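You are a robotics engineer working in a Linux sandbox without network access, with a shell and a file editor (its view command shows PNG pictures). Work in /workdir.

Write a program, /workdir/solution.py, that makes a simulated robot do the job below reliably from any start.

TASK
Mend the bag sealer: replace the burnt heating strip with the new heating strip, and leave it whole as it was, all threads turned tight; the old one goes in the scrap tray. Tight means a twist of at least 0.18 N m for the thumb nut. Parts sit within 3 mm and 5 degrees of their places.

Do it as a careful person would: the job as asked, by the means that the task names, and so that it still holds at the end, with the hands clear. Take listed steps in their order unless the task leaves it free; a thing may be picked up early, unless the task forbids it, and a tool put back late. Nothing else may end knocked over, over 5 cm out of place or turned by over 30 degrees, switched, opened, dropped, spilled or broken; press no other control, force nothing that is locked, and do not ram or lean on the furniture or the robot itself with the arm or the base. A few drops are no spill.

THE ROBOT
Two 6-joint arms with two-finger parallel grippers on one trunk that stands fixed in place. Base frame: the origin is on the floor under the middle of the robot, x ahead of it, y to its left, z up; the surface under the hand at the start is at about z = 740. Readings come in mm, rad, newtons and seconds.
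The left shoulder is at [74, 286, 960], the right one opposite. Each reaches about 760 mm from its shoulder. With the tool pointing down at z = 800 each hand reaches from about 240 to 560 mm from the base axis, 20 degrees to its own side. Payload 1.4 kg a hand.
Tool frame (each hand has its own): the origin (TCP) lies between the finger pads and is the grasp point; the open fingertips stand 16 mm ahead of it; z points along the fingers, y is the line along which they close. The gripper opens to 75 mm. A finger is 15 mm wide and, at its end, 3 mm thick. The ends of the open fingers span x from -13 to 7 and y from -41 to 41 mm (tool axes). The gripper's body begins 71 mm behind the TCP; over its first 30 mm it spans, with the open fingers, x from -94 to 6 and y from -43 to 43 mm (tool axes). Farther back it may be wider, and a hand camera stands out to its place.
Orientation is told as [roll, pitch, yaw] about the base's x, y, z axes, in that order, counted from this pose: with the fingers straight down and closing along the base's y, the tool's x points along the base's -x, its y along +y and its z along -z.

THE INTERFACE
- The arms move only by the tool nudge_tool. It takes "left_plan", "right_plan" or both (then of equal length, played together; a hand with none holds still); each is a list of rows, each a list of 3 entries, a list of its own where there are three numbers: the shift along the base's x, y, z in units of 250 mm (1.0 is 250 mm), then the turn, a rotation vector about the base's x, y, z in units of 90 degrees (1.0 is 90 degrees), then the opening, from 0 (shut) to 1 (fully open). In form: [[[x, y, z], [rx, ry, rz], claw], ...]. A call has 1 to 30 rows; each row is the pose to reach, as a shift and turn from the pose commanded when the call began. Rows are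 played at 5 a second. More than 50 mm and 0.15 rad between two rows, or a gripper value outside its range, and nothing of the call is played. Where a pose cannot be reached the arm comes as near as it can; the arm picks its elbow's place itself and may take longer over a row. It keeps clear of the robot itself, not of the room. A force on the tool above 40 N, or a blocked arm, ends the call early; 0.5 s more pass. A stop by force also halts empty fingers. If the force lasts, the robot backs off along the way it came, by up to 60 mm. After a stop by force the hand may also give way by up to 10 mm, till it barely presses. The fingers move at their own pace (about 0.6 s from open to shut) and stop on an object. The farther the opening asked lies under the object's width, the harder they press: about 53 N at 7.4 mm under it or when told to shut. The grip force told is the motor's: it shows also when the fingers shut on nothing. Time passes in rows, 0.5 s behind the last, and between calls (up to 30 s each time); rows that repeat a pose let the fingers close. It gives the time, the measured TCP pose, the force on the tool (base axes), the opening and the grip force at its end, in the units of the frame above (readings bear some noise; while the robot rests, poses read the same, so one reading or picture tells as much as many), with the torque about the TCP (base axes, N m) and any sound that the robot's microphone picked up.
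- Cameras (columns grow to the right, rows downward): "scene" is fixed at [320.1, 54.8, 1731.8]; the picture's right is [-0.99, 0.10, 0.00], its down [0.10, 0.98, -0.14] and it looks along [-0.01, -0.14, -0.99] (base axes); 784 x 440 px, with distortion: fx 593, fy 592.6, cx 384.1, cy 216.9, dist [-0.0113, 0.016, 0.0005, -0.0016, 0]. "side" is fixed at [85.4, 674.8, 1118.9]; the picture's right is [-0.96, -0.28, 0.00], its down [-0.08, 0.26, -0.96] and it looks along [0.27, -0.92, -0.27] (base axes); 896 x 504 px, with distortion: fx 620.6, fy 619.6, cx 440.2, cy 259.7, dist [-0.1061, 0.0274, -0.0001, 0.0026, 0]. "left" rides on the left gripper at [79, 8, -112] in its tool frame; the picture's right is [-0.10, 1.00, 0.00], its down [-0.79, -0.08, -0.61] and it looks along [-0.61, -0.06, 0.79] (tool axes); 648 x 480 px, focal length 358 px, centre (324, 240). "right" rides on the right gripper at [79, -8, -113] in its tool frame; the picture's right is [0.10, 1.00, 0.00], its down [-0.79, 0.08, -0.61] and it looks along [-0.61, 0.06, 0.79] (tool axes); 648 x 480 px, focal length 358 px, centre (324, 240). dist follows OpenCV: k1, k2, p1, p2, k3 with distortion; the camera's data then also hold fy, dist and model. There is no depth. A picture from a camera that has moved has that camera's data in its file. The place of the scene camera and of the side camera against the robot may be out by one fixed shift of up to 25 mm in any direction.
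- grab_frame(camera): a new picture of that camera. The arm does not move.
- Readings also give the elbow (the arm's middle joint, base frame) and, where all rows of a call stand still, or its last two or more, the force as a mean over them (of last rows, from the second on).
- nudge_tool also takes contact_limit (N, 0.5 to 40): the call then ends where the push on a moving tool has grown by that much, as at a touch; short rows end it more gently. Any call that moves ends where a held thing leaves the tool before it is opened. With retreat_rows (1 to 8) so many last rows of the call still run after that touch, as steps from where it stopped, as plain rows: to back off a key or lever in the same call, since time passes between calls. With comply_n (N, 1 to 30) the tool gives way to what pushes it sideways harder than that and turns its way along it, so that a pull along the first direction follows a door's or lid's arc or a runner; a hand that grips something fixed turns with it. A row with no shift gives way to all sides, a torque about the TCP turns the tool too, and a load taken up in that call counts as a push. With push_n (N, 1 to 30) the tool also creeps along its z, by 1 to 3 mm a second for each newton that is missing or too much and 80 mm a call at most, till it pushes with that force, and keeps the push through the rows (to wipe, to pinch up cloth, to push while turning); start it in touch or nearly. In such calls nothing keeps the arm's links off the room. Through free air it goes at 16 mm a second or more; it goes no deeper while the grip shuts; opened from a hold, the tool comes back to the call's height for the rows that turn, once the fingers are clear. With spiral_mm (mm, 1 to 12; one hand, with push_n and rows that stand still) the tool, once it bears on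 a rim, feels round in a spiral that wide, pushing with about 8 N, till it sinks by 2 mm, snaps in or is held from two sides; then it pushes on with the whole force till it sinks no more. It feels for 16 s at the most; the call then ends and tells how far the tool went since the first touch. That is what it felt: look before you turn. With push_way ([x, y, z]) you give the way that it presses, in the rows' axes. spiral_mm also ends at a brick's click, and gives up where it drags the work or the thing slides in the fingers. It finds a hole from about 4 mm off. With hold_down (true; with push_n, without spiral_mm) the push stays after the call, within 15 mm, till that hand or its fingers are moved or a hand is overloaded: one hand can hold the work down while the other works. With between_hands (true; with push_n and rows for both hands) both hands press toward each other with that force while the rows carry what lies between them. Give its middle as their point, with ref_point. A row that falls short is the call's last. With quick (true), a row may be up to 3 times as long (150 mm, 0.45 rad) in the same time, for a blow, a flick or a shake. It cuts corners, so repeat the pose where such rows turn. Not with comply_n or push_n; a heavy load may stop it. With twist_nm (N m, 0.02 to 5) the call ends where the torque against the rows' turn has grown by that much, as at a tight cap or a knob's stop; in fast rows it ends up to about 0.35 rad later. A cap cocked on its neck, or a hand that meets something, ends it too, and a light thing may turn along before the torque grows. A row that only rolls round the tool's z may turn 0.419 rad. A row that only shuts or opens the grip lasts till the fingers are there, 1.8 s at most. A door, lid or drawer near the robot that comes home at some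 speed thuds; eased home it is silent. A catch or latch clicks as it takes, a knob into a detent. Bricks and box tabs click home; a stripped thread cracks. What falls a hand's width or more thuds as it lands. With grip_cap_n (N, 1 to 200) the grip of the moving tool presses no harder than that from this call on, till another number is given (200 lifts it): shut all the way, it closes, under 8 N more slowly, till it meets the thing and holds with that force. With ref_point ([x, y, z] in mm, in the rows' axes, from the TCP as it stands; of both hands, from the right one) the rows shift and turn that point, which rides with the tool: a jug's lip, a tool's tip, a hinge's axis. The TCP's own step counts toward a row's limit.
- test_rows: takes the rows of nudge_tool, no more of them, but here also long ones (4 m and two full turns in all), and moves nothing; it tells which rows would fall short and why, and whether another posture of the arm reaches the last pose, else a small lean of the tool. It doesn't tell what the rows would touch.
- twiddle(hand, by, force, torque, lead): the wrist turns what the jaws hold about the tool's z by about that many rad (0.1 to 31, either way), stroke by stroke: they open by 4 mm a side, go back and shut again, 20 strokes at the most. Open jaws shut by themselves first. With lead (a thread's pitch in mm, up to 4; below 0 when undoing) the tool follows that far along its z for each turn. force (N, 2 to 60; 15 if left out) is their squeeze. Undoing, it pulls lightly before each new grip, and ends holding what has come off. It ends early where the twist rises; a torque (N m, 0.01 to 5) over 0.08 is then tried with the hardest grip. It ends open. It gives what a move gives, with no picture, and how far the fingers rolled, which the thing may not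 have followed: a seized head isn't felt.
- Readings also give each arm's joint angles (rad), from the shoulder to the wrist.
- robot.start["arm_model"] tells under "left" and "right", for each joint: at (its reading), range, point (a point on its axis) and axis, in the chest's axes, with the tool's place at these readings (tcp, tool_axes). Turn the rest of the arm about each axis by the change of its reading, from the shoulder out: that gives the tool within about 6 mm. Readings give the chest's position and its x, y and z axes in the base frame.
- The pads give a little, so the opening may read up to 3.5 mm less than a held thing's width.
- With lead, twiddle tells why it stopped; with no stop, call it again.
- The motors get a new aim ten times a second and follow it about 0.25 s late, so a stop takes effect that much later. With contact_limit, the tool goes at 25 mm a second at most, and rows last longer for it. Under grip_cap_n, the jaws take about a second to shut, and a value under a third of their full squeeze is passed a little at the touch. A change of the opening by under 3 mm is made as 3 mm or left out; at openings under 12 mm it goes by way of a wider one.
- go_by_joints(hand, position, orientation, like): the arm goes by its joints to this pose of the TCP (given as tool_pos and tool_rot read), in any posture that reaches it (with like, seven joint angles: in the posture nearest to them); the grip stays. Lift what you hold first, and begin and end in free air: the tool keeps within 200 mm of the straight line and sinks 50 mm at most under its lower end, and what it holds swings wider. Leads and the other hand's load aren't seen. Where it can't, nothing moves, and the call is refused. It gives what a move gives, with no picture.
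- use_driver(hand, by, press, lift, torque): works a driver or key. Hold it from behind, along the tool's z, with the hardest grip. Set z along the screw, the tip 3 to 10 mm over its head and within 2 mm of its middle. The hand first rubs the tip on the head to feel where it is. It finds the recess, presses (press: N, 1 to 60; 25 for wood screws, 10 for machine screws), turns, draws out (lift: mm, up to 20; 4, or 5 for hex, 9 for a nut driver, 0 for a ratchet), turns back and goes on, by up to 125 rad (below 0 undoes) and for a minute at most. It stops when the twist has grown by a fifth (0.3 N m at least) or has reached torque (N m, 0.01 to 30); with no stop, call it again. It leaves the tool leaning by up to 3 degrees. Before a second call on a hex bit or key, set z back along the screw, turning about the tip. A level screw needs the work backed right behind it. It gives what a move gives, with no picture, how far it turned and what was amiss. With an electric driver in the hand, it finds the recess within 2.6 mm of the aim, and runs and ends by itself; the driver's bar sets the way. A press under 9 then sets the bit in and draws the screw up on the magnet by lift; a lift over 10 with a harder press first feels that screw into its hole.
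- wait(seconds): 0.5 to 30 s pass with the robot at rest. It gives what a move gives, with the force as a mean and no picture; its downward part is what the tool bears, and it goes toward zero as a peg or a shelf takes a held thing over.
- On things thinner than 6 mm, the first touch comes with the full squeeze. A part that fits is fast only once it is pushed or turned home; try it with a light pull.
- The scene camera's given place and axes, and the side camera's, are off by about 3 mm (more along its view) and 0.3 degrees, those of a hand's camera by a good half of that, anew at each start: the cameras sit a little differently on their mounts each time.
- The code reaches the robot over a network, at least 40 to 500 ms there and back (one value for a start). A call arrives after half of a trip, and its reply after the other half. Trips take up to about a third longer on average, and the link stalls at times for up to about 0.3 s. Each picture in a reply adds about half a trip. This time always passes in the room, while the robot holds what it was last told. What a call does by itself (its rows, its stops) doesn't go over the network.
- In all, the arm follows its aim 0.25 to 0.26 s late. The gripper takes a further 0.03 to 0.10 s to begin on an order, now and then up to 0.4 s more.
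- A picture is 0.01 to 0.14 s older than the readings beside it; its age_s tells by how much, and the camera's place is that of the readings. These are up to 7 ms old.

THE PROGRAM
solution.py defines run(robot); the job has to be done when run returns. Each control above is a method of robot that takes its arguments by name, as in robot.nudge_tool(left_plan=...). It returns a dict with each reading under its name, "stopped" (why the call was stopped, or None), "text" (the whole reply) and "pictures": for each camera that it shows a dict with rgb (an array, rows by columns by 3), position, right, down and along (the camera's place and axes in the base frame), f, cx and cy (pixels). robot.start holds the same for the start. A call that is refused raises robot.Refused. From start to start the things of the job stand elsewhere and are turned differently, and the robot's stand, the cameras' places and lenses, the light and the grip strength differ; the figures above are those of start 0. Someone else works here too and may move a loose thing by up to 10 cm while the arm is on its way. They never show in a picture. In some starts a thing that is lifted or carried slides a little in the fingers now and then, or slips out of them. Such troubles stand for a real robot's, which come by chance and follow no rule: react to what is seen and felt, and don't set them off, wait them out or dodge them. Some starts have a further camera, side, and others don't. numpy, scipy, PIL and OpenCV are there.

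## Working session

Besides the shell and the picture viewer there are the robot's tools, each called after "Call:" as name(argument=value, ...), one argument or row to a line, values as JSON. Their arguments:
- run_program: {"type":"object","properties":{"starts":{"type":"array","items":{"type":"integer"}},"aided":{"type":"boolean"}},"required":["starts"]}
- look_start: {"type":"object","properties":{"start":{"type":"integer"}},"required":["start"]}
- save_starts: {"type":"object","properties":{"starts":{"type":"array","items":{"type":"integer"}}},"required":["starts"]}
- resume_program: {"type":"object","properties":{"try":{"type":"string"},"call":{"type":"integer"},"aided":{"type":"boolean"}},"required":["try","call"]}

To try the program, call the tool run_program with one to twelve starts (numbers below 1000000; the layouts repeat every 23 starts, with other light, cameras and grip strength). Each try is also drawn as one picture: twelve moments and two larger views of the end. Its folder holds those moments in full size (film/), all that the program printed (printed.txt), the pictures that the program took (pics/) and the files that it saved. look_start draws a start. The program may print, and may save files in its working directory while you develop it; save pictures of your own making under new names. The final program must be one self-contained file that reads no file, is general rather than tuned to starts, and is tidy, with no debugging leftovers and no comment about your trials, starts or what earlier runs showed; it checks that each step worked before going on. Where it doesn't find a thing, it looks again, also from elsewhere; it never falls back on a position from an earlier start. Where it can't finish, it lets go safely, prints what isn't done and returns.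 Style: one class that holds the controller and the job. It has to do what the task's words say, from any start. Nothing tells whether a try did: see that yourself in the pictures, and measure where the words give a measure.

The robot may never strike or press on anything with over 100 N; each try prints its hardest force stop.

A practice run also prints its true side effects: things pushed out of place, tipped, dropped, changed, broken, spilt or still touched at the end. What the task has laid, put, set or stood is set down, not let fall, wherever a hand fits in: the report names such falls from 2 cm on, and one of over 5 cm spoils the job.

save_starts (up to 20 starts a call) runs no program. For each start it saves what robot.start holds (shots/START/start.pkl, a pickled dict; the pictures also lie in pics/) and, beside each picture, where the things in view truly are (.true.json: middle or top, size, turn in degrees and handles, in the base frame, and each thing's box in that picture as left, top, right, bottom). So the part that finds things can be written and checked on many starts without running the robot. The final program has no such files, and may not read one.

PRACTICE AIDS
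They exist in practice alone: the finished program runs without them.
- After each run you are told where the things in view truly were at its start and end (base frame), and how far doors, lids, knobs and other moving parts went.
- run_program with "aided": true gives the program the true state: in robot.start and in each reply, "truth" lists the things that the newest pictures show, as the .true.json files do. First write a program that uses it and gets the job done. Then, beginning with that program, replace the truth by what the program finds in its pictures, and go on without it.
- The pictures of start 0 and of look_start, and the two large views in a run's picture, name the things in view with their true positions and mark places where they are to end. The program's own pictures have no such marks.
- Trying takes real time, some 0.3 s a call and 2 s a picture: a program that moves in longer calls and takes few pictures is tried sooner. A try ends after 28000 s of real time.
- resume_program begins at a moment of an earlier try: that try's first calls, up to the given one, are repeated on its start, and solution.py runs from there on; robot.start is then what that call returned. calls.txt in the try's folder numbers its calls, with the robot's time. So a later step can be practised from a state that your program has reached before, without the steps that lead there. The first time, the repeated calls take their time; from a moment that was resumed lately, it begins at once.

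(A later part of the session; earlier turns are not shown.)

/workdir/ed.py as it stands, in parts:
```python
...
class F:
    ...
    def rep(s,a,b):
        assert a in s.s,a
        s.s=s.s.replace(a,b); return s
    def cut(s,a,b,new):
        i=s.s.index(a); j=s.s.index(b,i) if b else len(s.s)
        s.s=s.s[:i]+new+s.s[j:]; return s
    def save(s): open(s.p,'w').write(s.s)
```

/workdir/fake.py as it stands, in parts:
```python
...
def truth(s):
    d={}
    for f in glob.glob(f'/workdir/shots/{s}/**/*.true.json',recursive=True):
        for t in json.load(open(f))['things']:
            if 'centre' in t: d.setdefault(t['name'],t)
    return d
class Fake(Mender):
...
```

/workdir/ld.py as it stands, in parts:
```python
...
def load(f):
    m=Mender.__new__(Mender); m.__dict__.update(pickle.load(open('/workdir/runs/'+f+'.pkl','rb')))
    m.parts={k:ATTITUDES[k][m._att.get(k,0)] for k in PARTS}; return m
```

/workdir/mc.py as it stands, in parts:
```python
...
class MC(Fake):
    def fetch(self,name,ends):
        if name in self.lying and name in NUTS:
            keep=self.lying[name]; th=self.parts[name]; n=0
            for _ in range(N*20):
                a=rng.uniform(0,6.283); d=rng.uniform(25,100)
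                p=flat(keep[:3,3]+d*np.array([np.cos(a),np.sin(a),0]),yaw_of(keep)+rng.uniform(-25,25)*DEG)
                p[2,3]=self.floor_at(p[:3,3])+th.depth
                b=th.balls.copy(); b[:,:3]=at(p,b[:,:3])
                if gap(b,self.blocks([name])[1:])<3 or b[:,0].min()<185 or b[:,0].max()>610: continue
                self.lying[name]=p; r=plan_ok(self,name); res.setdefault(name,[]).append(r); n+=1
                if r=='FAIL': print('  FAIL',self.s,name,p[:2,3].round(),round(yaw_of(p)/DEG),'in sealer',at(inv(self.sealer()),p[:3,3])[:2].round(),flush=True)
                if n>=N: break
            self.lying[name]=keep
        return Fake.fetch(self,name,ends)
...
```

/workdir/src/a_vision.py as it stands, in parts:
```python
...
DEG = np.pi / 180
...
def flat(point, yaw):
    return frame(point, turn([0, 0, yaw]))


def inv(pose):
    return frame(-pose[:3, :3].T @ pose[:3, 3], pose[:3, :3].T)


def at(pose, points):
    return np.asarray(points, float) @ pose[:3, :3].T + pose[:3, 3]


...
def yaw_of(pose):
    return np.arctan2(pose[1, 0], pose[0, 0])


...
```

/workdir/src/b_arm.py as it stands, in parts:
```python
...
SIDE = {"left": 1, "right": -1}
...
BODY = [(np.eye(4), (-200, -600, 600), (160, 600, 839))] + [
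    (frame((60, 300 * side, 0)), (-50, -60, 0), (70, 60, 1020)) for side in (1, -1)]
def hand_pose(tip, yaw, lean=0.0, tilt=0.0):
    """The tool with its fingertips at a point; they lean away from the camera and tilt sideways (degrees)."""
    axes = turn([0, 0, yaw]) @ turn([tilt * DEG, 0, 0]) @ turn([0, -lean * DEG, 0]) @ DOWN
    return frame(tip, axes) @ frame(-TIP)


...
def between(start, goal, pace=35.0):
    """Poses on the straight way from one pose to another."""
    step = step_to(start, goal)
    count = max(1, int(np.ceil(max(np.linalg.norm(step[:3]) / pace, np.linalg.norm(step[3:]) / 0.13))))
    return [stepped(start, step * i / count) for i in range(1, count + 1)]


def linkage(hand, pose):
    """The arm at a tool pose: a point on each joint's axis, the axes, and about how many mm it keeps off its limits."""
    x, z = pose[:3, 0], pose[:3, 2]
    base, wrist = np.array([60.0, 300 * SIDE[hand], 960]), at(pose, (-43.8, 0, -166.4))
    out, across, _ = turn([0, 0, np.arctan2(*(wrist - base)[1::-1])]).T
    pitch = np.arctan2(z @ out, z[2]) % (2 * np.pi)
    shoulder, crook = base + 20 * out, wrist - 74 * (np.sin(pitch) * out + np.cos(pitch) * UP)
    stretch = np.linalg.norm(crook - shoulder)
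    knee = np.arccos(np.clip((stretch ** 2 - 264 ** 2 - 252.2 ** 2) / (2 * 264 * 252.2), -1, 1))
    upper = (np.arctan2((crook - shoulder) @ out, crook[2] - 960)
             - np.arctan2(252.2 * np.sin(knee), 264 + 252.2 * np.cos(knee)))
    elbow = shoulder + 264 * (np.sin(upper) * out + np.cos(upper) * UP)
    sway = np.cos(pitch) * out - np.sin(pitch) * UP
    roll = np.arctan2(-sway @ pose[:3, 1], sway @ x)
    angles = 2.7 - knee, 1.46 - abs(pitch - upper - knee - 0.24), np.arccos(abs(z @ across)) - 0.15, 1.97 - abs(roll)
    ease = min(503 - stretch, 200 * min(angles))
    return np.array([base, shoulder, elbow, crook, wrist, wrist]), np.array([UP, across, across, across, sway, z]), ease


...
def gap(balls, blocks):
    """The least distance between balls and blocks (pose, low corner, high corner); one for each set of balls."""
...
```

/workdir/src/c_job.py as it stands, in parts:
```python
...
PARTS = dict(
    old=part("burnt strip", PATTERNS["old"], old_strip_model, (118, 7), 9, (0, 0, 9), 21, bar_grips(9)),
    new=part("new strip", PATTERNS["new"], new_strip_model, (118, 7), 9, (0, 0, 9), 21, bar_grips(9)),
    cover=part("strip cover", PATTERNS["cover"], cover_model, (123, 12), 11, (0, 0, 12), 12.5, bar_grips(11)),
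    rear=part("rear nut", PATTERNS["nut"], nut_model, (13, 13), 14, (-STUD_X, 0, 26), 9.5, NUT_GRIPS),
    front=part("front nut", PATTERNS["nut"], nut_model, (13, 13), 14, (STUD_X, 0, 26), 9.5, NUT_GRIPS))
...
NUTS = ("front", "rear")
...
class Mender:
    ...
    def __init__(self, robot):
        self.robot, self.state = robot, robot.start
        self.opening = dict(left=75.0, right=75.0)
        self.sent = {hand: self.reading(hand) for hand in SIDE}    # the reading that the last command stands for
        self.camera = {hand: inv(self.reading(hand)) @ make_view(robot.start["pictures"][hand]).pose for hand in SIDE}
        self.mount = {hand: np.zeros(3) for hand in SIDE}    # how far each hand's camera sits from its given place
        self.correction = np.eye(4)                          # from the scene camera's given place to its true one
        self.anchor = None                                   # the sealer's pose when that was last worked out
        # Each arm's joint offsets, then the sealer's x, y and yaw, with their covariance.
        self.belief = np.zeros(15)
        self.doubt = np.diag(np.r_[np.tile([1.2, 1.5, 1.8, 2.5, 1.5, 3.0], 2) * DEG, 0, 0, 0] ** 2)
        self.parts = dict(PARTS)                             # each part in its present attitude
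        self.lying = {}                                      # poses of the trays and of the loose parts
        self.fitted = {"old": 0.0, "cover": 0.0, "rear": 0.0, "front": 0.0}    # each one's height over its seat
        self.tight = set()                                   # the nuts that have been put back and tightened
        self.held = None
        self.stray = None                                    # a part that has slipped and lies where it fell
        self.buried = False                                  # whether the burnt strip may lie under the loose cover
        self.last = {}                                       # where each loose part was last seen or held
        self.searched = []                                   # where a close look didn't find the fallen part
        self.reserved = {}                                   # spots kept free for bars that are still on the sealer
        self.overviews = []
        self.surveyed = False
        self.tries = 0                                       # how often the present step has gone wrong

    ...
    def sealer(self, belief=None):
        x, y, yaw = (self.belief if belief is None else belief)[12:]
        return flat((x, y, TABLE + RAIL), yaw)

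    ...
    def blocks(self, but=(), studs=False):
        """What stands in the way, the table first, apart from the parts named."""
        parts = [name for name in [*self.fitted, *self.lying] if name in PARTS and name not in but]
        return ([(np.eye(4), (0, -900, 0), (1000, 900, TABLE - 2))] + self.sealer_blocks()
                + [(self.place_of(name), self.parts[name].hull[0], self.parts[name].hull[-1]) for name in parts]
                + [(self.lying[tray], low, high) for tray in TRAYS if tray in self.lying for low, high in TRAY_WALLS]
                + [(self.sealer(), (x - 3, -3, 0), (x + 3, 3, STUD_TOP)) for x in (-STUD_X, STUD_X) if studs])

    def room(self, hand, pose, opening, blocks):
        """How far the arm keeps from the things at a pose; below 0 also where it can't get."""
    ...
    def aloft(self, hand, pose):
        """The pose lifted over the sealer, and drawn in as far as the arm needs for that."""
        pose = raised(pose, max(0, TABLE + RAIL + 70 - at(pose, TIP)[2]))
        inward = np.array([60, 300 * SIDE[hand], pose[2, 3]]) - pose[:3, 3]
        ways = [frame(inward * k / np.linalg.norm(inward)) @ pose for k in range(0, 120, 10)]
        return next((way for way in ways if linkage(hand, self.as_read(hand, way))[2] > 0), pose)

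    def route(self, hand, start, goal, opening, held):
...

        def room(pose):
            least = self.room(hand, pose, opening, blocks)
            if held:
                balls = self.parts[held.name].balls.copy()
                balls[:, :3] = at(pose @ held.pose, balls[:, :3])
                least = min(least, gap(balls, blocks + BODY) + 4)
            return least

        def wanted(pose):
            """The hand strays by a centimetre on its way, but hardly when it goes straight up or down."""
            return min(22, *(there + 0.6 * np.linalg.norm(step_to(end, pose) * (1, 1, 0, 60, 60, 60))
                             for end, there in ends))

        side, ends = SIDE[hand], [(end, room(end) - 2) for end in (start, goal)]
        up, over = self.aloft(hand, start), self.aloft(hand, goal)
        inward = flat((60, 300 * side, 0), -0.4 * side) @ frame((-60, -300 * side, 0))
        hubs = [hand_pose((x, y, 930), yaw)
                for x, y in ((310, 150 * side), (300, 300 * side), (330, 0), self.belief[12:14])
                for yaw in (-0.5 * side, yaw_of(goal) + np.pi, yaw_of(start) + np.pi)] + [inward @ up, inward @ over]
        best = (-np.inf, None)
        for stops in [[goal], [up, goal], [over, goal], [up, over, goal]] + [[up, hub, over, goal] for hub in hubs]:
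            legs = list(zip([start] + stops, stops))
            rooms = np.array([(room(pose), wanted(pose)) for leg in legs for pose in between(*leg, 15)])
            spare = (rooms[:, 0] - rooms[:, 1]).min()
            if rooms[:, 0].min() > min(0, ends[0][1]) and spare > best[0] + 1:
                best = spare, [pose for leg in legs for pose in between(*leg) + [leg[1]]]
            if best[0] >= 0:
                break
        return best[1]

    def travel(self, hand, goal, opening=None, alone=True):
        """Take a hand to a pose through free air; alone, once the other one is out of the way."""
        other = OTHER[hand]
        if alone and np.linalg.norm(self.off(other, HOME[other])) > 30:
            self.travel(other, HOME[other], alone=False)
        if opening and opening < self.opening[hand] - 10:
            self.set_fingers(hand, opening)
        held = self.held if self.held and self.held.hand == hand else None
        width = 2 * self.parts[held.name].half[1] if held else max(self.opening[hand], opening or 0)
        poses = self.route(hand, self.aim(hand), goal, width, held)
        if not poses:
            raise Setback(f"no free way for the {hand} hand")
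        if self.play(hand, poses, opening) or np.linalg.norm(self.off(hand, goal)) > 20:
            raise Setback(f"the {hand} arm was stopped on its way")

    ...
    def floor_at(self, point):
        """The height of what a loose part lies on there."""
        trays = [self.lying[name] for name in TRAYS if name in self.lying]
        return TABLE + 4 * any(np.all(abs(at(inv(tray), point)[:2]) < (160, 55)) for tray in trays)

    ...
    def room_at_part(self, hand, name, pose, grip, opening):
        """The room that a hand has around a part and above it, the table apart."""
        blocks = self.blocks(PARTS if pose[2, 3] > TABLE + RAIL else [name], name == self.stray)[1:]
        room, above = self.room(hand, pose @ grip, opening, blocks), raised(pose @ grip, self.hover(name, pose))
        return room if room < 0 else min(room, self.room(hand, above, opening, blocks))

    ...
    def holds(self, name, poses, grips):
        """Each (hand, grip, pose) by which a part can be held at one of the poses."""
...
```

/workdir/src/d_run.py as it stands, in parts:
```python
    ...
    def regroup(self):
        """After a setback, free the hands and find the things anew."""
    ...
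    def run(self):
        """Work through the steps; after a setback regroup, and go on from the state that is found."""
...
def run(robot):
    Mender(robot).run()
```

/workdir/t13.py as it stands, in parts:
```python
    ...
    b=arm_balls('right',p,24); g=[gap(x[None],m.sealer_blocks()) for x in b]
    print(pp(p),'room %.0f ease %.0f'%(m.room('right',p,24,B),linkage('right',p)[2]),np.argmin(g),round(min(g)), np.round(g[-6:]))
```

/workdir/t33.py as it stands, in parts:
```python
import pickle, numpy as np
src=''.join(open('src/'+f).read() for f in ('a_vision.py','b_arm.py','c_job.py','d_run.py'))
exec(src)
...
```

View /workdir/runs/062_start144/film.png

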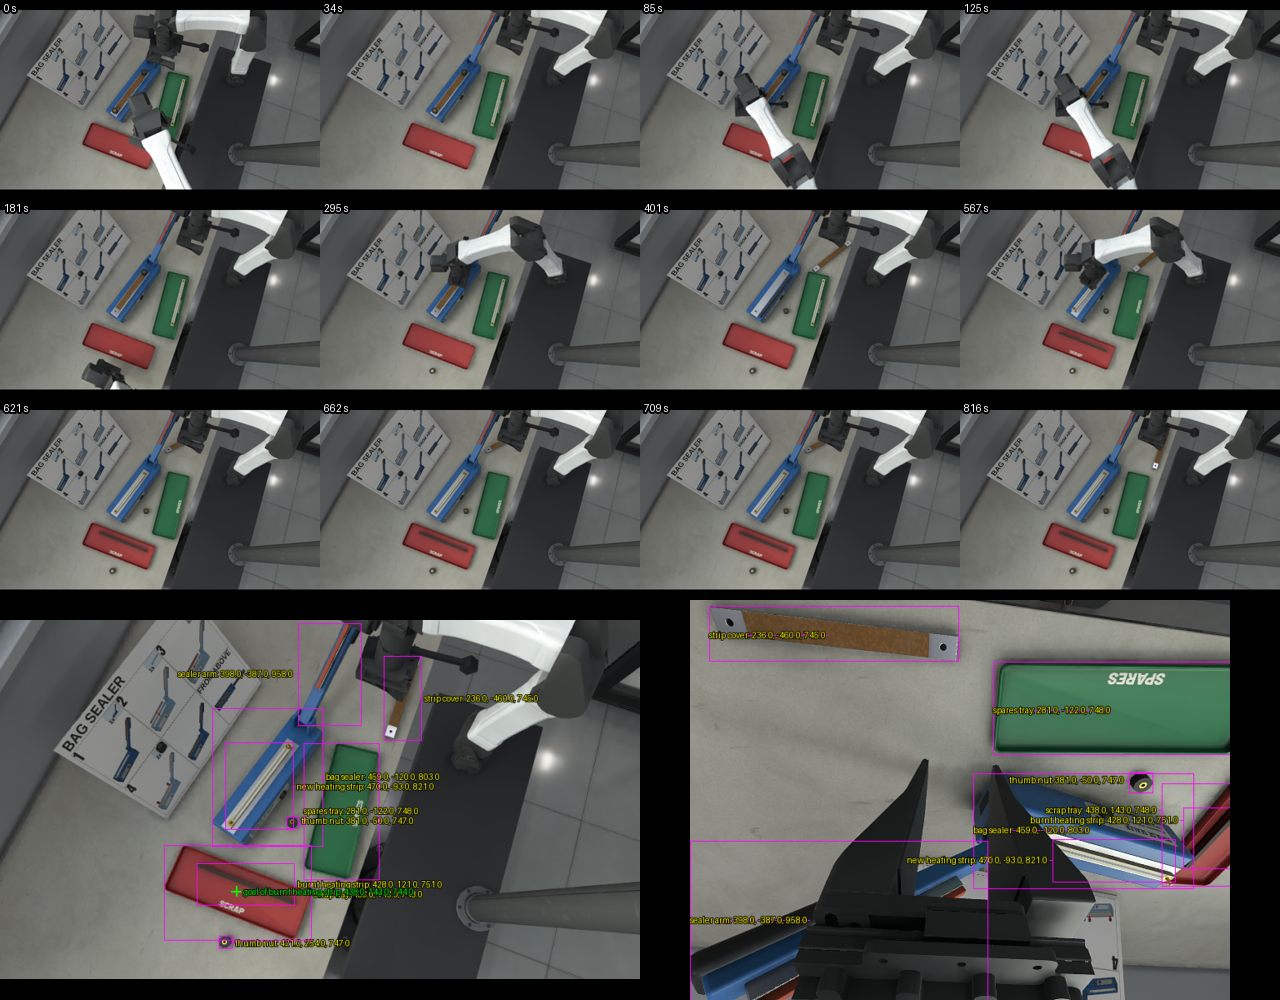

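```bash
cd /workdir; cat > mc2.py <<'EOF'
"""Monte Carlo with routes: displace the thing that is about to be fetched and run that step (dev only)
usage: mc2.py N names layouts..."""
import sys, copy, io, contextlib
import fake
from fake import *
N=int(sys.argv[1]); NAMES=sys.argv[2].split(','); res={}
def clone(m):
    c=copy.copy(m)
    for k,v in vars(m).items():
        if isinstance(v,(dict,list,set,np.ndarray)) and k not in('overviews',): setattr(c,k,copy.copy(v))
    c.robot=NS(start=m.robot.start,grab_frame=c.grab); c.inner=True; c.notes=[]; c.minroom=99
    return c
class MC(Fake):
    inner=False
    def route(self,hand,start,goal,opening,held):
        r=Fake.route(self,hand,start,goal,opening,held)
        if r and self.inner and sys._getframe(1).f_code.co_name=='travel':
            b=self.blocks([held.name] if held else [],True)
            self.minroom=min([self.minroom]+[self.room(hand,p,opening,b) for p in r if min(np.linalg.norm((p-e)[:3,3]) for e in (start,goal))>45])
        return r
    def fetch(self,name,ends):
        if name in self.lying and name in NAMES and not self.inner:
            rng=np.random.default_rng(self.s*10+list(PARTS).index(name))
            keep=self.lying[name]; th=self.parts[name]; n=0
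            for _ in range(N*30):
                a=rng.uniform(0,6.283); d=rng.uniform(30,100)
                p=flat(keep[:3,3]+d*np.array([np.cos(a),np.sin(a),0]),yaw_of(keep)+rng.uniform(-25,25)*DEG)
                p[2,3]=self.floor_at(p[:3,3])+th.depth
                b=th.balls.copy(); b[:,:3]=at(p,b[:,:3])
                if gap(b,self.blocks([name])[1:])<3 or b[:,0].min()<185 or b[:,0].max()>610: continue
                c=clone(self); c.lying[name]=p; n+=1; t=time.process_time(); why=[]
                for c.tries in range(1,9):
                    try:
                        c.regroup()
                        (c.screw_on if name in NUTS else c.install)(name); break
                    except Setback as e: why.append(str(e))
                r='FAIL' if len(why)==8 else 'retry' if why else 'ok'
                res.setdefault(name,[]).append((r,c.minroom,time.process_time()-t))
                if r!='ok' or c.minroom<8: print(' ',r,self.s,name,keep[:2,3].round(),'->',p[:2,3].round(),round(yaw_of(p)/DEG),'in sealer',at(inv(self.sealer()),p[:3,3])[:2].round(),'room %.0f'%c.minroom,len(why),why[:1],' '.join(c.notes[:6]),'cpu%.0f'%(time.process_time()-t),flush=True)
                if r!='ok': 
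                    d=clone(self); d.lying[name]=p; d.robot=None; pickle.dump(vars(d)|{'parts':None},open('/tmp/mc_%d_%s_%d.pkl'%(self.s,name,n),'wb'))
                if n>=N: break
        return Fake.fetch(self,name,ends)
    def other_views(self,moving): return []
for s in map(int,sys.argv[3:]):
    m=MC(s); m.s=s; m.run()
for k,v in res.items(): print('SUM',k,len(v),sum(x[0]=='retry' for x in v),sum(x[0]=='FAIL' for x in v),sum(x[1]<8 for x in v),sum(x[2] for x in v))
EOF
cat > mc2all.sh <<'EOF'
export OMP_NUM_THREADS=1 OPENBLAS_NUM_THREADS=1
rm -f /tmp/mc_*.pkl
for i in "0 1 2 3 4 5 6 7 8 9 10" "11 12 13 14 15 16 17 18 19 20 21 22"; do python mc2.py $1 $2 $i > /tmp/m_${i%% *}.txt 2>&1 & done; wait
cat /tmp/m_0.txt /tmp/m_11.txt > /tmp/mc.txt
awk '/^SUM/{n[$2]+=$3;p[$2]+=$4;f[$2]+=$5;t[$2]+=$6;c[$2]+=$7}END{for(k in n)print k,n[k],"retry",p[k],"FAIL",f[k],"tight",t[k],"cpu",c[k]}' /tmp/mc.txt; grep -i "error" /tmp/mc.txt | head
EOF
time bash mc2all.sh 8 cover,new; grep -v "mended\|SUM" /tmp/mc.txt | cut -c1-230
```

```text
new 184 retry 1 FAIL 6 tight 1 cpu 101.687
cover 184 retry 3 FAIL 11 tight 2 cpu 274.727
  FAIL 3 cover [ 300. -410.] -> [ 375. -426.] 84 in sealer [-343.   53.] room 36 8 ['no free way for the right hand']  cpu11
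  retry 3 cover [ 300. -410.] -> [ 345. -398.] 72 in sealer [-319.   87.] room 8 3 ['no free way for the right hand'] cover:r20 ->(300,-410) cover:r10 cpu6
  ok 3 cover [ 300. -410.] -> [ 325. -427.] 65 in sealer [-351.  102.] room 0 0 [] cover:r0 cpu2
  FAIL 3 cover [ 300. -410.] -> [ 337. -500.] 50 in sealer [-421.   80.] room 4 8 ['no free way for the right hand'] cover:r0 cpu8
  FAIL 3 cover [ 300. -410.] -> [ 368. -445.] 69 in sealer [-362.   57.] room 36 8 ['no free way for the right hand']  cpu10
  FAIL 6 cover [240. 190.] -> [205. 226.] 93 in sealer [246. 336.] room 30 8 ['no free way for the right hand']  cpu15
  FAIL 7 new [ 246. -168.] -> [ 208. -153.] -89 in sealer [-81. 235.] room 70 8 ['no free way for the right hand']  cpu12
  FAIL 9 new [ 270. -155.] -> [ 199. -204.] 88 in sealer [-135.  225.] room 69 8 ['no place to put the new strip down']  cpu0
  FAIL 9 new [ 270. -155.] -> [ 191. -206.] 88 in sealer [-138.  234.] room 69 8 ['no free way for the right hand']  cpu13
  FAIL 9 cover [375.  55.] -> [460.  51.] 8 in sealer [158.   8.] room 35 8 ['no free way for the left hand']  cpu18
  FAIL 9 cover [375.  55.] -> [404.  69.] -1 in sealer [167.  66.] room 35 8 ['no place to put the strip cover down']  cpu0
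  ok 13 new [ 254. -210.] -> [ 235. -235.] -79 in sealer [-110.  260.] room -0 0 [] new:r0 cpu0
  retry 14 cover [ 225. -215.] -> [ 204. -254.] 94 in sealer [-253.  240.] room 26 7 ['no free way for the right hand'] cover:r10 ->(225,-260) cover:r0 cpu9
  FAIL 15 new [ 257. -173.] -> [ 356. -160.] -98 in sealer [-30.  63.] room 69 8 ['no place to put the new strip down']  cpu0
  FAIL 16 cover [ 345. -140.] -> [ 329. -110.] 94 in sealer [ 28. 105.] room 60 8 ['no place to put the strip cover down']  cpu0
  FAIL 17 new [267. -30.] -> [203.  -0.] 94 in sealer [ 19. 242.] room 90 8 ['no free way for the right hand']  cpu11
  FAIL 17 cover [ 285. -290.] -> [ 303. -315.] -59 in sealer [-305.  175.] room 32 8 ['no free way for the right hand'] cover:r0 ->(285,-350) cover:r0 ->(285,-350) cover:r0 ->(285,-350) cpu14
  FAIL 17 cover [ 285. -290.] -> [ 275. -340.] -41 in sealer [-326.  205.] room 32 8 ['no free way for the right hand'] cover:r10 ->(270,-335) cover:r0 ->(285,-350) cover:r0 ->(285,-350) cpu15
  FAIL 17 cover [ 285. -290.] -> [ 309. -326.] -66 in sealer [-316.  169.] room 32 8 ['no free way for the right hand'] cover:r0 ->(285,-350) cover:r0 ->(285,-350) cover:r0 ->(285,-350) cpu16
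  FAIL 17 cover [ 285. -290.] -> [ 250. -293.] -78 in sealer [-277.  225.] room 32 8 ['no free way for the right hand'] cover:r0 ->(285,-350) cover:r0 ->(285,-350) cover:r0 ->(285,-350) cpu16
  FAIL 18 new [ 240. -113.] -> [200. -85.] -84 in sealer [145. 233.] room 69 8 ['no free way for the right hand']  cpu6
  retry 19 new [ 221. -241.] -> [ 230. -204.] -107 in sealer [-44. 235.] room 55 1 ['no free way for the right hand'] new:r10 cpu1
  retry 22 cover [ 330. -200.] -> [ 351. -297.] 90 in sealer [-263.  131.] room 35 1 ['no free way for the right hand'] cover:r0 ->(300,-290) cover:r0 cpu3
real	4m56.488s
user	9m14.598s
sys	0m2.548s
```

```bash
cd /workdir; cat > t38.py <<'EOF'
import sys
from fake import *
np.set_printoptions(suppress=True,linewidth=200,precision=0)
class D(Fake):
    def other_views(self,moving): return []
    def route(self,hand,start,goal,opening,held):
        r=Fake.route(self,hand,start,goal,opening,held)
        if not r and sys._getframe(1).f_code.co_name=='travel':
            b=self.blocks([held.name] if held else [],True)
            print('  no route',hand,held and held.name,'open',opening,start[:3,3],round(yaw_of(start)/DEG),'->',goal[:3,3],round(yaw_of(goal)/DEG),'lean %.0f tilt %.0f'%(np.degrees(np.arccos(-goal[2,2])),np.degrees(goal[2,1])),'rooms %.1f %.1f'%(self.room(hand,start,opening,b),self.room(hand,goal,opening,b)), 'ease %.1f %.1f'%(linkage(hand,start)[2],linkage(hand,goal)[2]))
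            print('     direct',[round(self.room(hand,p,opening,b)) for p in between(start,goal,20)])
            print('     up',[round(self.room(hand,p,opening,b)) for p in between(start,self.aloft(hand,start),20)],'over',[round(self.room(hand,p,opening,b)) for p in between(self.aloft(hand,goal),goal,20)])
        return r
def get(f,cls=D):
    m=cls.__new__(cls); m.__dict__.update(pickle.load(open(f,'rb'))); m.parts=dict(PARTS); m.robot=NS(start=pickle.load(open('/workdir/shots/%d/start.pkl'%m.s,'rb')),grab_frame=m.grab); return m
if __name__=='__main__':
  for f in sys.argv[1:]:
    m=get(f); name=f.split('_')[2]; print(f,m.lying[name][:2,3],round(yaw_of(m.lying[name])/DEG)); m.tries=1
    try:
        m.regroup(); (m.screw_on if name in NUTS else m.install)(name); print('  ok',m.notes)
    except Setback as e: print('  ',e,m.notes,'holds',len(list(m.holds(name,[m.lying[name]],PARTS[name].grips))) if name in m.lying else '')
EOF
mkdir -p mcf; cp /tmp/mc_*.pkl mcf/; python t38.py mcf/mc_*.pkl
```

```text
mcf/mc_14_cover_7.pkl [ 204. -254.] 94
  no route right None open 35.0 [ 237. -340.  991.] 180 -> [ 210. -327.  786.] -86 lean 10 tilt 0 rooms 59.0 -1.1 ease 16.5 28.9
     direct [59, 61, 65, 70, 76, 80, 81, 82, 83, 67, 52, 36, -1]
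     up [59] over [111, 98, 78, 59, 40, -1]
   no free way for the right hand [] holds 12
mcf/mc_15_new_1.pkl [ 356. -160.] -98
   no place to put the new strip down [] holds 0
mcf/mc_16_cover_8.pkl [ 329. -110.] 94
   no place to put the strip cover down [] holds 0
mcf/mc_17_cover_3.pkl [ 303. -315.] -59
  no route right cover open 24 [ 267. -254.  786.] 121 -> [452. -65. 878.] -84 lean 0 tilt 0 rooms 33.0 37.1 ease 87.3 18.6
     direct [37, 32, 31, 23, 19, 12, 4, 1, -12, -10, 5, 4, 17, 14, 14, 22, 25, 19, 20, 28, 37]
     up [52, 71, 75, 79, 85, 92] over [48, 37]
   no free way for the right hand ['cover:r0'] holds 
mcf/mc_17_cover_4.pkl [ 275. -340.] -41
  no route right cover open 24 [ 245. -269.  786.] 111 -> [452. -65. 878.] -84 lean 0 tilt 0 rooms 33.0 37.1 ease 64.1 18.6
     direct [37, 41, 43, 40, 35, 28, 25, 15, 11, 3, -9, -3, 8, 9, 20, 17, 17, 24, 27, 20, 21, 29, 37]
     up [52, 72, 92, 107, 110, 115] over [48, 37]
   no free way for the right hand ['cover:r10', '->(270,-335)', 'cover:r0'] holds 
mcf/mc_17_cover_6.pkl [ 309. -326.] -66
  no route right cover open 24 [ 280. -261.  786.] 114 -> [452. -65. 878.] -84 lean 0 tilt 0 rooms 33.0 37.1 ease 94.6 18.6
     direct [35, 31, 24, 14, 9, 7, -3, -7, -11, -18, -8, -5, 4, 13, 9, 13, 22, 22, 17, 20, 29, 37]
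     up [52, 65, 66, 69, 74, 81] over [48, 37]
   no free way for the right hand ['cover:r0'] holds 
mcf/mc_17_cover_8.pkl [ 250. -293.] -78
  no route right cover open 24 [ 235. -224.  786.] 102 -> [452. -65. 878.] -84 lean 0 tilt 0 rooms 33.0 37.1 ease 53.8 18.6
     direct [37, 41, 40, 38, 40, 41, 34, 23, 18, 10, 3, 1, 14, 18, 26, 27, 24, 26, 29, 27, 22, 24, 31, 37]
     up [52, 72, 92, 111, 128, 140] over [48, 37]
   no free way for the right hand ['cover:r0'] holds 
mcf/mc_17_new_6.pkl [203.  -0.] 94
  no route right None open 32.0 [ 237. -340.  991.] 180 -> [208. -77. 786.] -86 lean 20 tilt 0 rooms 119.9 -0.8 ease 16.5 92.7
     direct [119, 119, 119, 121, -8, -10, -8, -4, 0, 103, 89, 75, 64, 53, 42, 32, -1]
     up [120] over [114, 95, 76, 57, 40, -1]
   no free way for the right hand [] holds 11
mcf/mc_18_new_4.pkl [200. -85.] -84
  no route right None open 35.0 [ 237. -340.  991.] 180 -> [ 208. -158.  790.] -84 lean 10 tilt 0 rooms 173.9 -2.2 ease 16.5 70.8
     direct [175, 177, 178, 0, -5, -2, 119, 106, 91, 77, 62, 48, 34, -2]
     up [174] over [113, 94, 75, 57, 38, -2]
   no free way for the right hand [] holds 12
mcf/mc_19_new_2.pkl [ 230. -204.] -107
  no route right None open 35.0 [ 237. -340.  991.] 180 -> [ 209. -271.  790.] -107 lean 0 tilt 0 rooms 132.8 -0.3 ease 16.5 47.2
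     direct [132, 132, 133, -6, -6, -3, 95, 77, 59, 40, 0]
     up [133] over [114, 95, 76, 58, 39, 0]
   no free way for the right hand [] holds 12
mcf/mc_22_cover_8.pkl [ 351. -297.] 90
  no route right cover open 24 [ 351. -226.  786.] 90 -> [ 482. -105.  878.] -90 lean 0 tilt 0 rooms 19.0 37.1 ease 60.8 11.9
     direct [10, 4, 1, -2, -14, -25, -25, -30, -23, -29, -17, -11, 0, 10, 6, 8, 15, 21, 19, 15, 14, 18, 24, 31, 37]
     up [23, 31, 40, 51, 56, 56] over [48, 37]
   no free way for the right hand ['cover:r0'] holds 
mcf/mc_3_cover_2.pkl [ 375. -426.] 84
  no route right None open 35.0 [ 237. -340.  991.] 180 -> [ 363. -496.  787.] -96 lean 15 tilt -15 rooms 88.3 4.7 ease 16.5 3.4
     direct [76, 63, 51, 41, 31, 24, 19, 15, 10, 3, 0, -2, -5, -4, 5]
     up [88] over [-10, -10, -10, -9, -5, 5]
   no free way for the right hand [] holds 6
mcf/mc_3_cover_4.pkl [ 345. -398.] 72
  no route right None open 44 [ 237. -340.  991.] 180 -> [ 322. -469.  786.] -108 lean 10 tilt 0 rooms 86.5 2.7 ease 16.5 35.3
     direct [74, 62, 51, 42, 35, 29, 16, 8, 4, -1, -5, -2, 3]
     up [86] over [-13, -13, -13, -11, -3, 3]
   no free way for the right hand [] holds 11
mcf/mc_3_cover_6.pkl [ 337. -500.] 50
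  no route right cover open 24 [ 292. -554.  786.] -130 -> [ 465. -164.  878.] -98 lean 0 tilt 0 rooms 12.6 37.1 ease 78.4 46.2
     direct [2, -5, -10, -18, -35, -44, -49, -46, -31, -35, -20, -22, -26, -29, -26, -23, -20, -2, 13, 16, 23, 37]
     up [7, 7, 12, 2, -5, -2] over [48, 37]
   no free way for the right hand ['cover:r0'] holds 
mcf/mc_3_cover_8.pkl [ 368. -445.] 69
  no route right None open 35.0 [ 237. -340.  991.] 180 -> [ 340. -510.  787.] -111 lean 10 tilt -10 rooms 88.3 7.7 ease 16.5 47.6
     direct [75, 62, 50, 40, 32, 26, 21, 12, 3, -1, -4, -7, -9, -4, 8]
     up [88] over [-15, -15, -15, -12, -4, 8]
   no free way for the right hand [] holds 8
mcf/mc_6_cover_7.pkl [205. 226.] 93
  no route right None open 35.0 [ 237. -340.  991.] 180 -> [209. 147. 785.] -87 lean 30 tilt 0 rooms 55.6 -1.1 ease 16.5 124.2
     direct [66, 76, 86, 97, 108, 0, -8, -13, -14, -7, 134, 127, 119, 111, 104, 97, 89, 82, 75, 67, 59, 55, 55, 43, 34, -1, -1]
     up [56] over [117, 97, 78, 58, 39, -1]
   no free way for the right hand [] holds 6
mcf/mc_7_new_7.pkl [ 208. -153.] -89
  no route right None open 35.0 [ 237. -340.  991.] 180 -> [ 209. -227.  790.] -89 lean 10 tilt 0 rooms 71.2 -1.8 ease 16.5 41.3
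     direct [73, 76, 80, -3, -6, -2, 97, 98, 82, 66, 51, 35, -2]
     up [71] over [108, 94, 75, 57, 38, -2]
   no free way for the right hand [] holds 13
mcf/mc_9_cover_2.pkl [460.  51.] 8
  no route left None open 37.0 [232. 401. 991.] -157 -> [389.  46. 787.] -172 lean 20 tilt -20 rooms 238.0 -0.1 ease 18.7 123.4
     direct [228, 219, 209, 200, 190, 181, 171, 158, 145, 132, 121, 108, 97, 87, 81, 71, 62, 54, 41, 30, 17, 0]
     up [238] over [64, 49, 35, 25, 7, 0]
   no free way for the left hand [] holds 3
mcf/mc_9_cover_3.pkl [404.  69.] -1
   no place to put the strip cover down [] holds 0
mcf/mc_9_new_1.pkl [ 199. -204.] 88
   no place to put the new strip down [] holds 0
mcf/mc_9_new_2.pkl [ 191. -206.] 88
  no route right None open 35.0 [ 237. -340.  991.] 180 -> [ 193. -277.  787.] -92 lean 15 tilt 15 rooms 65.9 -0.5 ease 16.5 67.4
     direct [65, 65, 65, 66, 68, 72, 78, 84, 76, 60, 44, 29, -1]
     up [66] over [109, 90, 70, 51, 32, -1]
   no free way for the right hand [] holds 1
```

```bash
cd /workdir; rm -rf src_bak10; cp -r src src_bak10; cat ed.py; grep -n "way_to_hold\|way_to_take\|\.holds(\|can_carry\|aloft\|\.route(" src/*.py fake.py mc.py
```

```text
"""tiny edit helpers (dev only)"""
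class F:
    def __init__(s,p): s.p='/workdir/src/'+p; s.s=open(s.p).read()
    def rep(s,a,b):
        assert a in s.s,a
        s.s=s.s.replace(a,b); return s
    def cut(s,a,b,new):
        i=s.s.index(a); j=s.s.index(b,i) if b else len(s.s)
        s.s=s.s[:i]+new+s.s[j:]; return s
    def save(s): open(s.p,'w').write(s.s)
src/c_job.py:238:    def aloft(self, hand, pose):
src/c_job.py:263:        up, over = self.aloft(hand, start), self.aloft(hand, goal)
src/c_job.py:288:        poses = self.route(hand, self.aim(hand), goal, width, held)
src/c_job.py:592:    def way_to_hold(self, hand, name, pose, grip, margin=1.5):
src/c_job.py:611:                ways = (self.way_to_hold(hand, name, pose, grip) for pose in poses)
src/c_job.py:652:    def can_carry(self, name, take, pose):
src/c_job.py:656:        return self.route(take.hand, start, goal, 24, held) and self.route(take.hand, goal, HOME[take.hand], 37, None)
src/c_job.py:664:            return all(self.way_to_hold(hold.hand, name, frame(shift) @ spot, hold.grip) is not None
src/c_job.py:669:                way = self.way_to_hold(take.hand, name, spot, take.grip, margin)
src/c_job.py:672:                        and self.can_carry(name, take, way)):
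src/c_job.py:682:            return list(self.holds(name, spots, self.parts[name].grips[:5]))
src/c_job.py:683:        return list(self.holds(name, [self.sealer() @ self.parts[name].seat], self.parts[name].grips[:3]))
src/c_job.py:685:    def way_to_take(self, name, ends):
src/c_job.py:687:        ways = ((end, self.way_to_hold(end.hand, name, self.place_of(name), end.grip)) for end in ends)
src/c_job.py:691:        return self.way_to_park(name, self.holds(name, [self.place_of(name)], self.parts[name].grips), then)
src/c_job.py:697:            if name in self.fitted and (name == "cover" or not self.way_to_take(name, self.ways_to_goal(name))):
src/c_job.py:832:        if ends and not self.way_to_take(name, ends):
src/c_job.py:834:        if not self.way_to_take(name, ends):
src/c_job.py:836:        end, way = self.way_to_take(name, ends)
src/c_job.py:865:        stand = next(self.holds(name, [raised(self.lying[name], 20)], self.parts[name].grips), None)
src/c_job.py:884:        for take in self.holds(name, [self.lying[name]], thing.grips):
src/c_job.py:893:                        and self.can_carry(name, take, pose)):
src/c_job.py:901:        for take, z, x, yaw, lean in product(self.holds(name, [self.lying[name]], thing.grips[:5]),
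src/d_run.py:33:            if "new" in self.lying and not self.way_to_take("new", self.ways_to_goal("new")):
mc.py:9:    if m.way_to_take(name,ends): return 'direct'
```

```bash
cd /workdir; head -30 src/a_vision.py; python - <<'EOF'
from fake import *
for s in range(23):
    T=truth(s); print(s,[(k,np.round(v['centre']).tolist(),round(v['yaw']),np.round(v['size']).tolist()) for k,v in T.items() if not any(w in k for w in('strip','nut','tray','sealer arm')) and k!='bag sealer'])
EOF
```

```text
"""Replace the heating strip of an impulse bag sealer with two soft arms.

Poses are 4 x 4 matrices in the base frame, in mm. A part's own frame lies in the
middle of its top face, x along the part; the sealer's lies on its rail, x away from
the hinge.
"""
from contextlib import suppress
from functools import partial
from itertools import chain, product
from types import SimpleNamespace

import cv2
import numpy as np
from scipy.spatial.transform import Rotation

DEG = np.pi / 180
UP = np.array([0.0, 0.0, 1.0])

# Sizes of the things.
TABLE = 740.0
RAIL = 77.0                  # the sealer's rail over the table
STUD_X, STUD_TOP = 108.0, 22.0
PITCH, THREAD = 0.8, 5.2     # a nut comes off its thread this high over its seat

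# Weights of red, green, blue and the brightest of them that are higher inside an edge than outside it.
METAL, BLUE, BRASS, BROWN = (1, 0, -0.5, 0), (-1, 0, 1, 0), (0.5, 0.5, -1, 0), (1, 0, -1, 0)
CREAM, RIBBON, EYELET, DARK = (1, 0.3, -1, 0), (-1, -0.3, 1, 0), (0, 0, -1, 0), (0, 0, 0, -1)
ANY = (0, 0, 0, 0)           # an edge that may show as any change of colour


0 [('bag sealer leaflet', [674.0, -124.0, 873.0], -91, [420.0, 193.0, 265.0])]
1 [('bag sealer leaflet', [723.0, -102.0, 873.0], -79, [420.0, 193.0, 265.0])]
2 [('bag sealer leaflet', [673.0, -18.0, 873.0], -95, [420.0, 193.0, 265.0])]
3 [('bag sealer leaflet', [672.0, -107.0, 873.0], -93, [420.0, 193.0, 265.0])]
4 []
5 [('bag sealer leaflet', [671.0, -83.0, 873.0], -106, [420.0, 193.0, 265.0])]
6 [('bag sealer leaflet', [722.0, -174.0, 873.0], -100, [420.0, 193.0, 265.0])]
7 [('bag sealer leaflet', [674.0, -147.0, 873.0], -93, [420.0, 193.0, 265.0])]
8 []
9 [('bag sealer leaflet', [676.0, -97.0, 873.0], -81, [420.0, 193.0, 265.0])]
10 []
11 [('bag sealer leaflet', [674.0, -106.0, 873.0], -87, [420.0, 193.0, 265.0])]
12 [('bag sealer leaflet', [678.0, -103.0, 873.0], -77, [420.0, 193.0, 265.0])]
13 [('bag sealer leaflet', [676.0, -152.0, 873.0], -87, [420.0, 193.0, 265.0])]
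14 []
15 [('bag sealer leaflet', [676.0, -120.0, 873.0], -87, [420.0, 193.0, 265.0])]
16 [('bag sealer leaflet', [679.0, -91.0, 873.0], -95, [420.0, 193.0, 265.0])]
17 []
18 []
19 [('bag sealer leaflet', [677.0, -177.0, 873.0], -92, [420.0, 193.0, 265.0])]
20 []
21 [('bag sealer leaflet', [672.0, -124.0, 873.0], -89, [420.0, 193.0, 265.0])]
22 [('bag sealer leaflet', [674.0, 7.0, 873.0], -93, [420.0, 193.0, 265.0])]
```

```bash
cd /workdir; python - <<'EOF'
from ed import F
F('a_vision.py').rep("from itertools import chain, product","from itertools import chain, islice, product, takewhile, tee").save()
F('b_arm.py').rep('''def linkage(hand, pose):''','''def detour(start, goal, is_free, targets):
    """The stops on a free way to a goal, or None: a tree grows from each end toward the targets, till they meet."""
    def grow(tree, target):
        path = min(tree, key=lambda path: np.linalg.norm((path[-1] - target) * (70, 70, 70, 1)))
        poses = between(path[-1], target, 15)
        free = list(takewhile(is_free, poses))
        tree += [path + [pose] for pose in free[::-3]]
        return path + free[-1:], len(free) == len(poses)

    def shortened(stops):
        if len(stops) < 3:
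            return stops[1:]
        skip = next((k for k in range(len(stops) - 1, 1, -1) if all(map(is_free, between(stops[0], stops[k], 15)))), 1)
        return [stops[skip]] + shortened(stops[skip:])

    trees = [[start]], [[goal]]
    for count, target in enumerate(targets):
        first, _ = grow(trees[count % 2], target)
        second, met = grow(trees[1 - count % 2], first[-1])
        if met:
            return shortened((first + second[-2::-1])[::-1 if count % 2 else 1])
    return None


def linkage(hand, pose):''').save()
f=F('c_job.py')
f.cut('''        best = (-np.inf, None)
        for stops in [[goal]''','''    def travel(self''','''        best = (-np.inf, None)
        for stops in [[goal], [up, goal], [over, goal], [up, over, goal]] + [[up, hub, over, goal] for hub in hubs]:
            rooms = np.array([(room(pose), wanted(pose)) for leg in zip([start] + stops, stops)
                              for pose in between(*leg, 15)])
            spare = (rooms[:, 0] - rooms[:, 1]).min()
            if rooms[:, 0].min() > least and spare > best[0] + 1:
                best = spare, stops
            if best[0] >= 0:
                break
        stops = best[1]
        if best[0] < -8 and ends[1][1] > least - 2:
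            draws = np.random.default_rng(self.tries).uniform((200, -100, 790, -1.7, 0), (400, 560, 980, 1.7, 30), (80, 5))
            targets = (hand_pose((x, y * side, z), yaw + np.arctan2((y - 300) * side, x - 60), lean)
                       for x, y, z, yaw, lean in draws)
            stops = detour(start, goal, lambda pose: room(pose) > max(least, wanted(pose) - 8), targets) or stops
        return stops and [pose for leg in zip([start] + stops, stops) for pose in between(*leg) + [leg[1]]]

''')
f.rep('''        up, over = self.aloft(hand, start), self.aloft(hand, goal)
''','''        least, up, over = min(0, ends[0][1]), self.aloft(hand, start), self.aloft(hand, goal)
''')
f.rep('''        def room(pose):
            least = self.room(hand, pose, opening, blocks)
            if held:
                balls = self.parts[held.name].balls.copy()
                balls[:, :3] = at(pose @ held.pose, balls[:, :3])
                least = min(least, gap(balls, blocks + BODY) + 4)
            return least
''','''        def room(pose):
            if not held:
                return self.room(hand, pose, opening, blocks)
            balls = self.parts[held.name].balls.copy()
            balls[:, :3] = at(pose @ held.pose, balls[:, :3])
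            return min(self.room(hand, pose, opening, blocks), gap(balls, blocks + BODY) + 4)
''')
f.rep("if held else max(self.opening[hand], opening or 0)","if held else opening or self.opening[hand]")
f.save()
EOF
cat > /tmp/a.sh <<'EOF'
cd /workdir; time python t38.py mcf/mc_*.pkl | grep -v "^     "
EOF
bash /tmp/a.sh
```

```text
mcf/mc_14_cover_7.pkl [ 204. -254.] 94
  ok ['cover:r10', '->(225,-260)', 'cover:r0']
mcf/mc_15_new_1.pkl [ 356. -160.] -98
   no place to put the new strip down [] holds 0
mcf/mc_16_cover_8.pkl [ 329. -110.] 94
   no place to put the strip cover down [] holds 0
mcf/mc_17_cover_3.pkl [ 303. -315.] -59
  ok ['cover:r0']
mcf/mc_17_cover_4.pkl [ 275. -340.] -41
  ok ['cover:r10', '->(270,-335)', 'cover:r0']
mcf/mc_17_cover_6.pkl [ 309. -326.] -66
  ok ['cover:r0']
mcf/mc_17_cover_8.pkl [ 250. -293.] -78
  ok ['cover:r0']
mcf/mc_17_new_6.pkl [203.  -0.] 94
  ok ['new:r20', '->(300,-5)', 'new:r0']
mcf/mc_18_new_4.pkl [200. -85.] -84
  ok ['new:r10']
mcf/mc_19_new_2.pkl [ 230. -204.] -107
  ok ['new:r0']
mcf/mc_22_cover_8.pkl [ 351. -297.] 90
  ok ['cover:r0']
mcf/mc_3_cover_2.pkl [ 375. -426.] 84
  no route right None open 32 [ 237. -340.  991.] 180 -> [ 363. -496.  787.] -96 lean 15 tilt -15 rooms 88.9 4.7 ease 16.5 3.4
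   no free way for the right hand [] holds 6
mcf/mc_3_cover_4.pkl [ 345. -398.] 72
  ok ['cover:r10', '->(300,-410)', 'cover:r0']
mcf/mc_3_cover_6.pkl [ 337. -500.] 50
  ok ['cover:r0']
mcf/mc_3_cover_8.pkl [ 368. -445.] 69
  ok ['cover:r10', '->(300,-425)', 'cover:r0']
mcf/mc_6_cover_7.pkl [205. 226.] 93
  ok ['cover:r30', '->(285,-125)', 'cover:r0']
mcf/mc_7_new_7.pkl [ 208. -153.] -89
  ok ['new:r10', '->(240,-170)', 'new:r0']
mcf/mc_9_cover_2.pkl [460.  51.] 8
  ok ['cover:l20', '->(270,-155)', 'cover:r0']
mcf/mc_9_cover_3.pkl [404.  69.] -1
   no place to put the strip cover down [] holds 0
mcf/mc_9_new_1.pkl [ 199. -204.] 88
   no place to put the new strip down [] holds 0
mcf/mc_9_new_2.pkl [ 191. -206.] 88
  ok ['new:r15', '->(270,-170)', 'new:r0']
real	0m40.954s
user	0m32.372s
sys	0m0.709s
```

```bash
cd /workdir; cat > t39.py <<'EOF'
from t38 import *
for f in sys.argv[1:]:
    m=get(f); name=f.split('_')[2]; th=PARTS[name]; print(f,{k:(v[:2,3].round().tolist(),round(yaw_of(v)/DEG)) for k,v in m.lying.items()},m.sealer()[:2,3],round(yaw_of(m.sealer())/DEG))
    out=[]
    for x in (-100,-73,-35,0):
      for lean in (-20,-10,0,10,20,30,40):
        for tilt in (0,10,-10,20,-20,28,-28,35,-35):
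            g=hand_pose((x,0,2-th.depth+0.12*abs(tilt)),0,lean,tilt)
            for hand in SIDE:
                for k in (0,1):
                    r=m.room_at_part(hand,name,m.lying[name]@flat((0,0,0),np.pi*k),g,th.opening)
                    if r>1.5: out.append((round(r),x,lean,tilt,hand[0],k))
    print('  ',len(out),sorted(out,reverse=True)[:14])
EOF
python t39.py mcf/mc_16_cover_8.pkl mcf/mc_9_cover_3.pkl mcf/mc_9_new_1.pkl mcf/mc_15_new_1.pkl mcf/mc_3_cover_2.pkl
```

```text
mcf/mc_16_cover_8.pkl {'spares': ([256.0, -131.0], -85), 'scrap': ([338.0, 145.0], -172), 'front': ([345.0, 250.0], -10), 'rear': ([345.0, -335.0], -7), 'cover': ([329.0, -110.0], 94), 'old': ([338.0, 145.0], 8)} [437. -98.] 111
   10 [(3, -35, 30, 20, 'r', 0), (2, 0, 40, 10, 'r', 0), (2, 0, 30, 10, 'r', 0), (2, 0, -20, -10, 'r', 1), (2, -35, 40, 20, 'r', 0), (2, -73, 30, 20, 'r', 0), (2, -73, 20, 20, 'r', 0), (2, -73, 10, 20, 'r', 0), (2, -100, 20, 20, 'r', 0), (2, -100, 10, 20, 'r', 0)]
mcf/mc_9_cover_3.pkl {'spares': ([271.0, -161.0], -92), 'scrap': ([326.0, 144.0], -178), 'front': ([405.0, 250.0], -8), 'rear': ([255.0, -380.0], -62), 'cover': ([404.0, 69.0], -1), 'old': ([326.0, 144.0], 2)} [ 443. -106.] 81
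   52 [(6, -35, 40, 28, 'r', 0), (6, -35, 40, 28, 'l', 0), (6, -73, 20, 35, 'r', 0), (6, -73, 20, 35, 'l', 0), (5, -35, 40, 35, 'r', 0), (5, -35, 40, 35, 'l', 0), (5, -73, 30, 35, 'r', 0), (5, -73, 30, 35, 'l', 0), (5, -100, 10, 35, 'r', 0), (5, -100, 10, 35, 'l', 0), (5, -100, 0, 35, 'r', 0), (5, -100, 0, 35, 'l', 0), (4, -35, 40, 20, 'r', 0), (4, -35, 40, 20, 'l', 0)]
mcf/mc_9_new_1.pkl {'spares': ([271.0, -161.0], -92), 'scrap': ([326.0, 144.0], -178), 'new': ([199.0, -204.0], 88), 'front': ([405.0, 250.0], -8), 'rear': ([255.0, -380.0], -62), 'cover': ([375.0, 55.0], 6), 'old': ([326.0, 144.0], 2)} [ 443. -106.] 81
   0 []
mcf/mc_15_new_1.pkl {'spares': ([252.0, -173.0], -89), 'scrap': ([341.0, 165.0], -161), 'new': ([356.0, -160.0], -98), 'front': ([330.0, -5.0], 48), 'rear': ([240.0, -380.0], -64), 'cover': ([420.0, 70.0], 6), 'old': ([348.0, 146.0], 19)} [ 423. -140.] 81
   11 [(8, -100, 20, 35, 'l', 0), (7, -100, 30, 28, 'l', 0), (7, -100, 20, 28, 'l', 0), (7, -100, 10, 35, 'l', 0), (6, -100, 10, 28, 'l', 0), (6, -100, 0, 35, 'l', 0), (5, -100, 30, 35, 'l', 0), (4, -100, 40, 28, 'l', 0), (4, -100, -10, 35, 'l', 0), (3, -100, 0, 28, 'l', 0), (2, -100, -20, 35, 'l', 0)]
mcf/mc_3_cover_2.pkl {'spares': ([270.0, -66.0], -90), 'scrap': ([377.0, 194.0], 180), 'front': ([360.0, 100.0], -34), 'rear': ([285.0, -260.0], 30), 'cover': ([375.0, -426.0], 84), 'old': ([377.0, 194.0], 0)} [475. -94.] 82
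   111 [(83, 0, -20, 35, 'r', 1), (77, 0, -10, 35, 'r', 1), (75, -35, -20, 35, 'r', 1), (70, 0, 0, 35, 'r', 1), (67, -35, -10, 35, 'r', 1), (62, 0, -20, 28, 'r', 1), (61, 0, 10, 35, 'r', 1), (61, 0, -10, 28, 'r', 1), (60, -100, -10, -35, 'r', 0), (59, -35, 0, 35, 'r', 1), (56, -73, -20, 35, 'r', 1), (54, -35, -20, 28, 'r', 1), (52, -35, 0, -35, 'r', 0), (52, -73, -10, -35, 'r', 0)]
```

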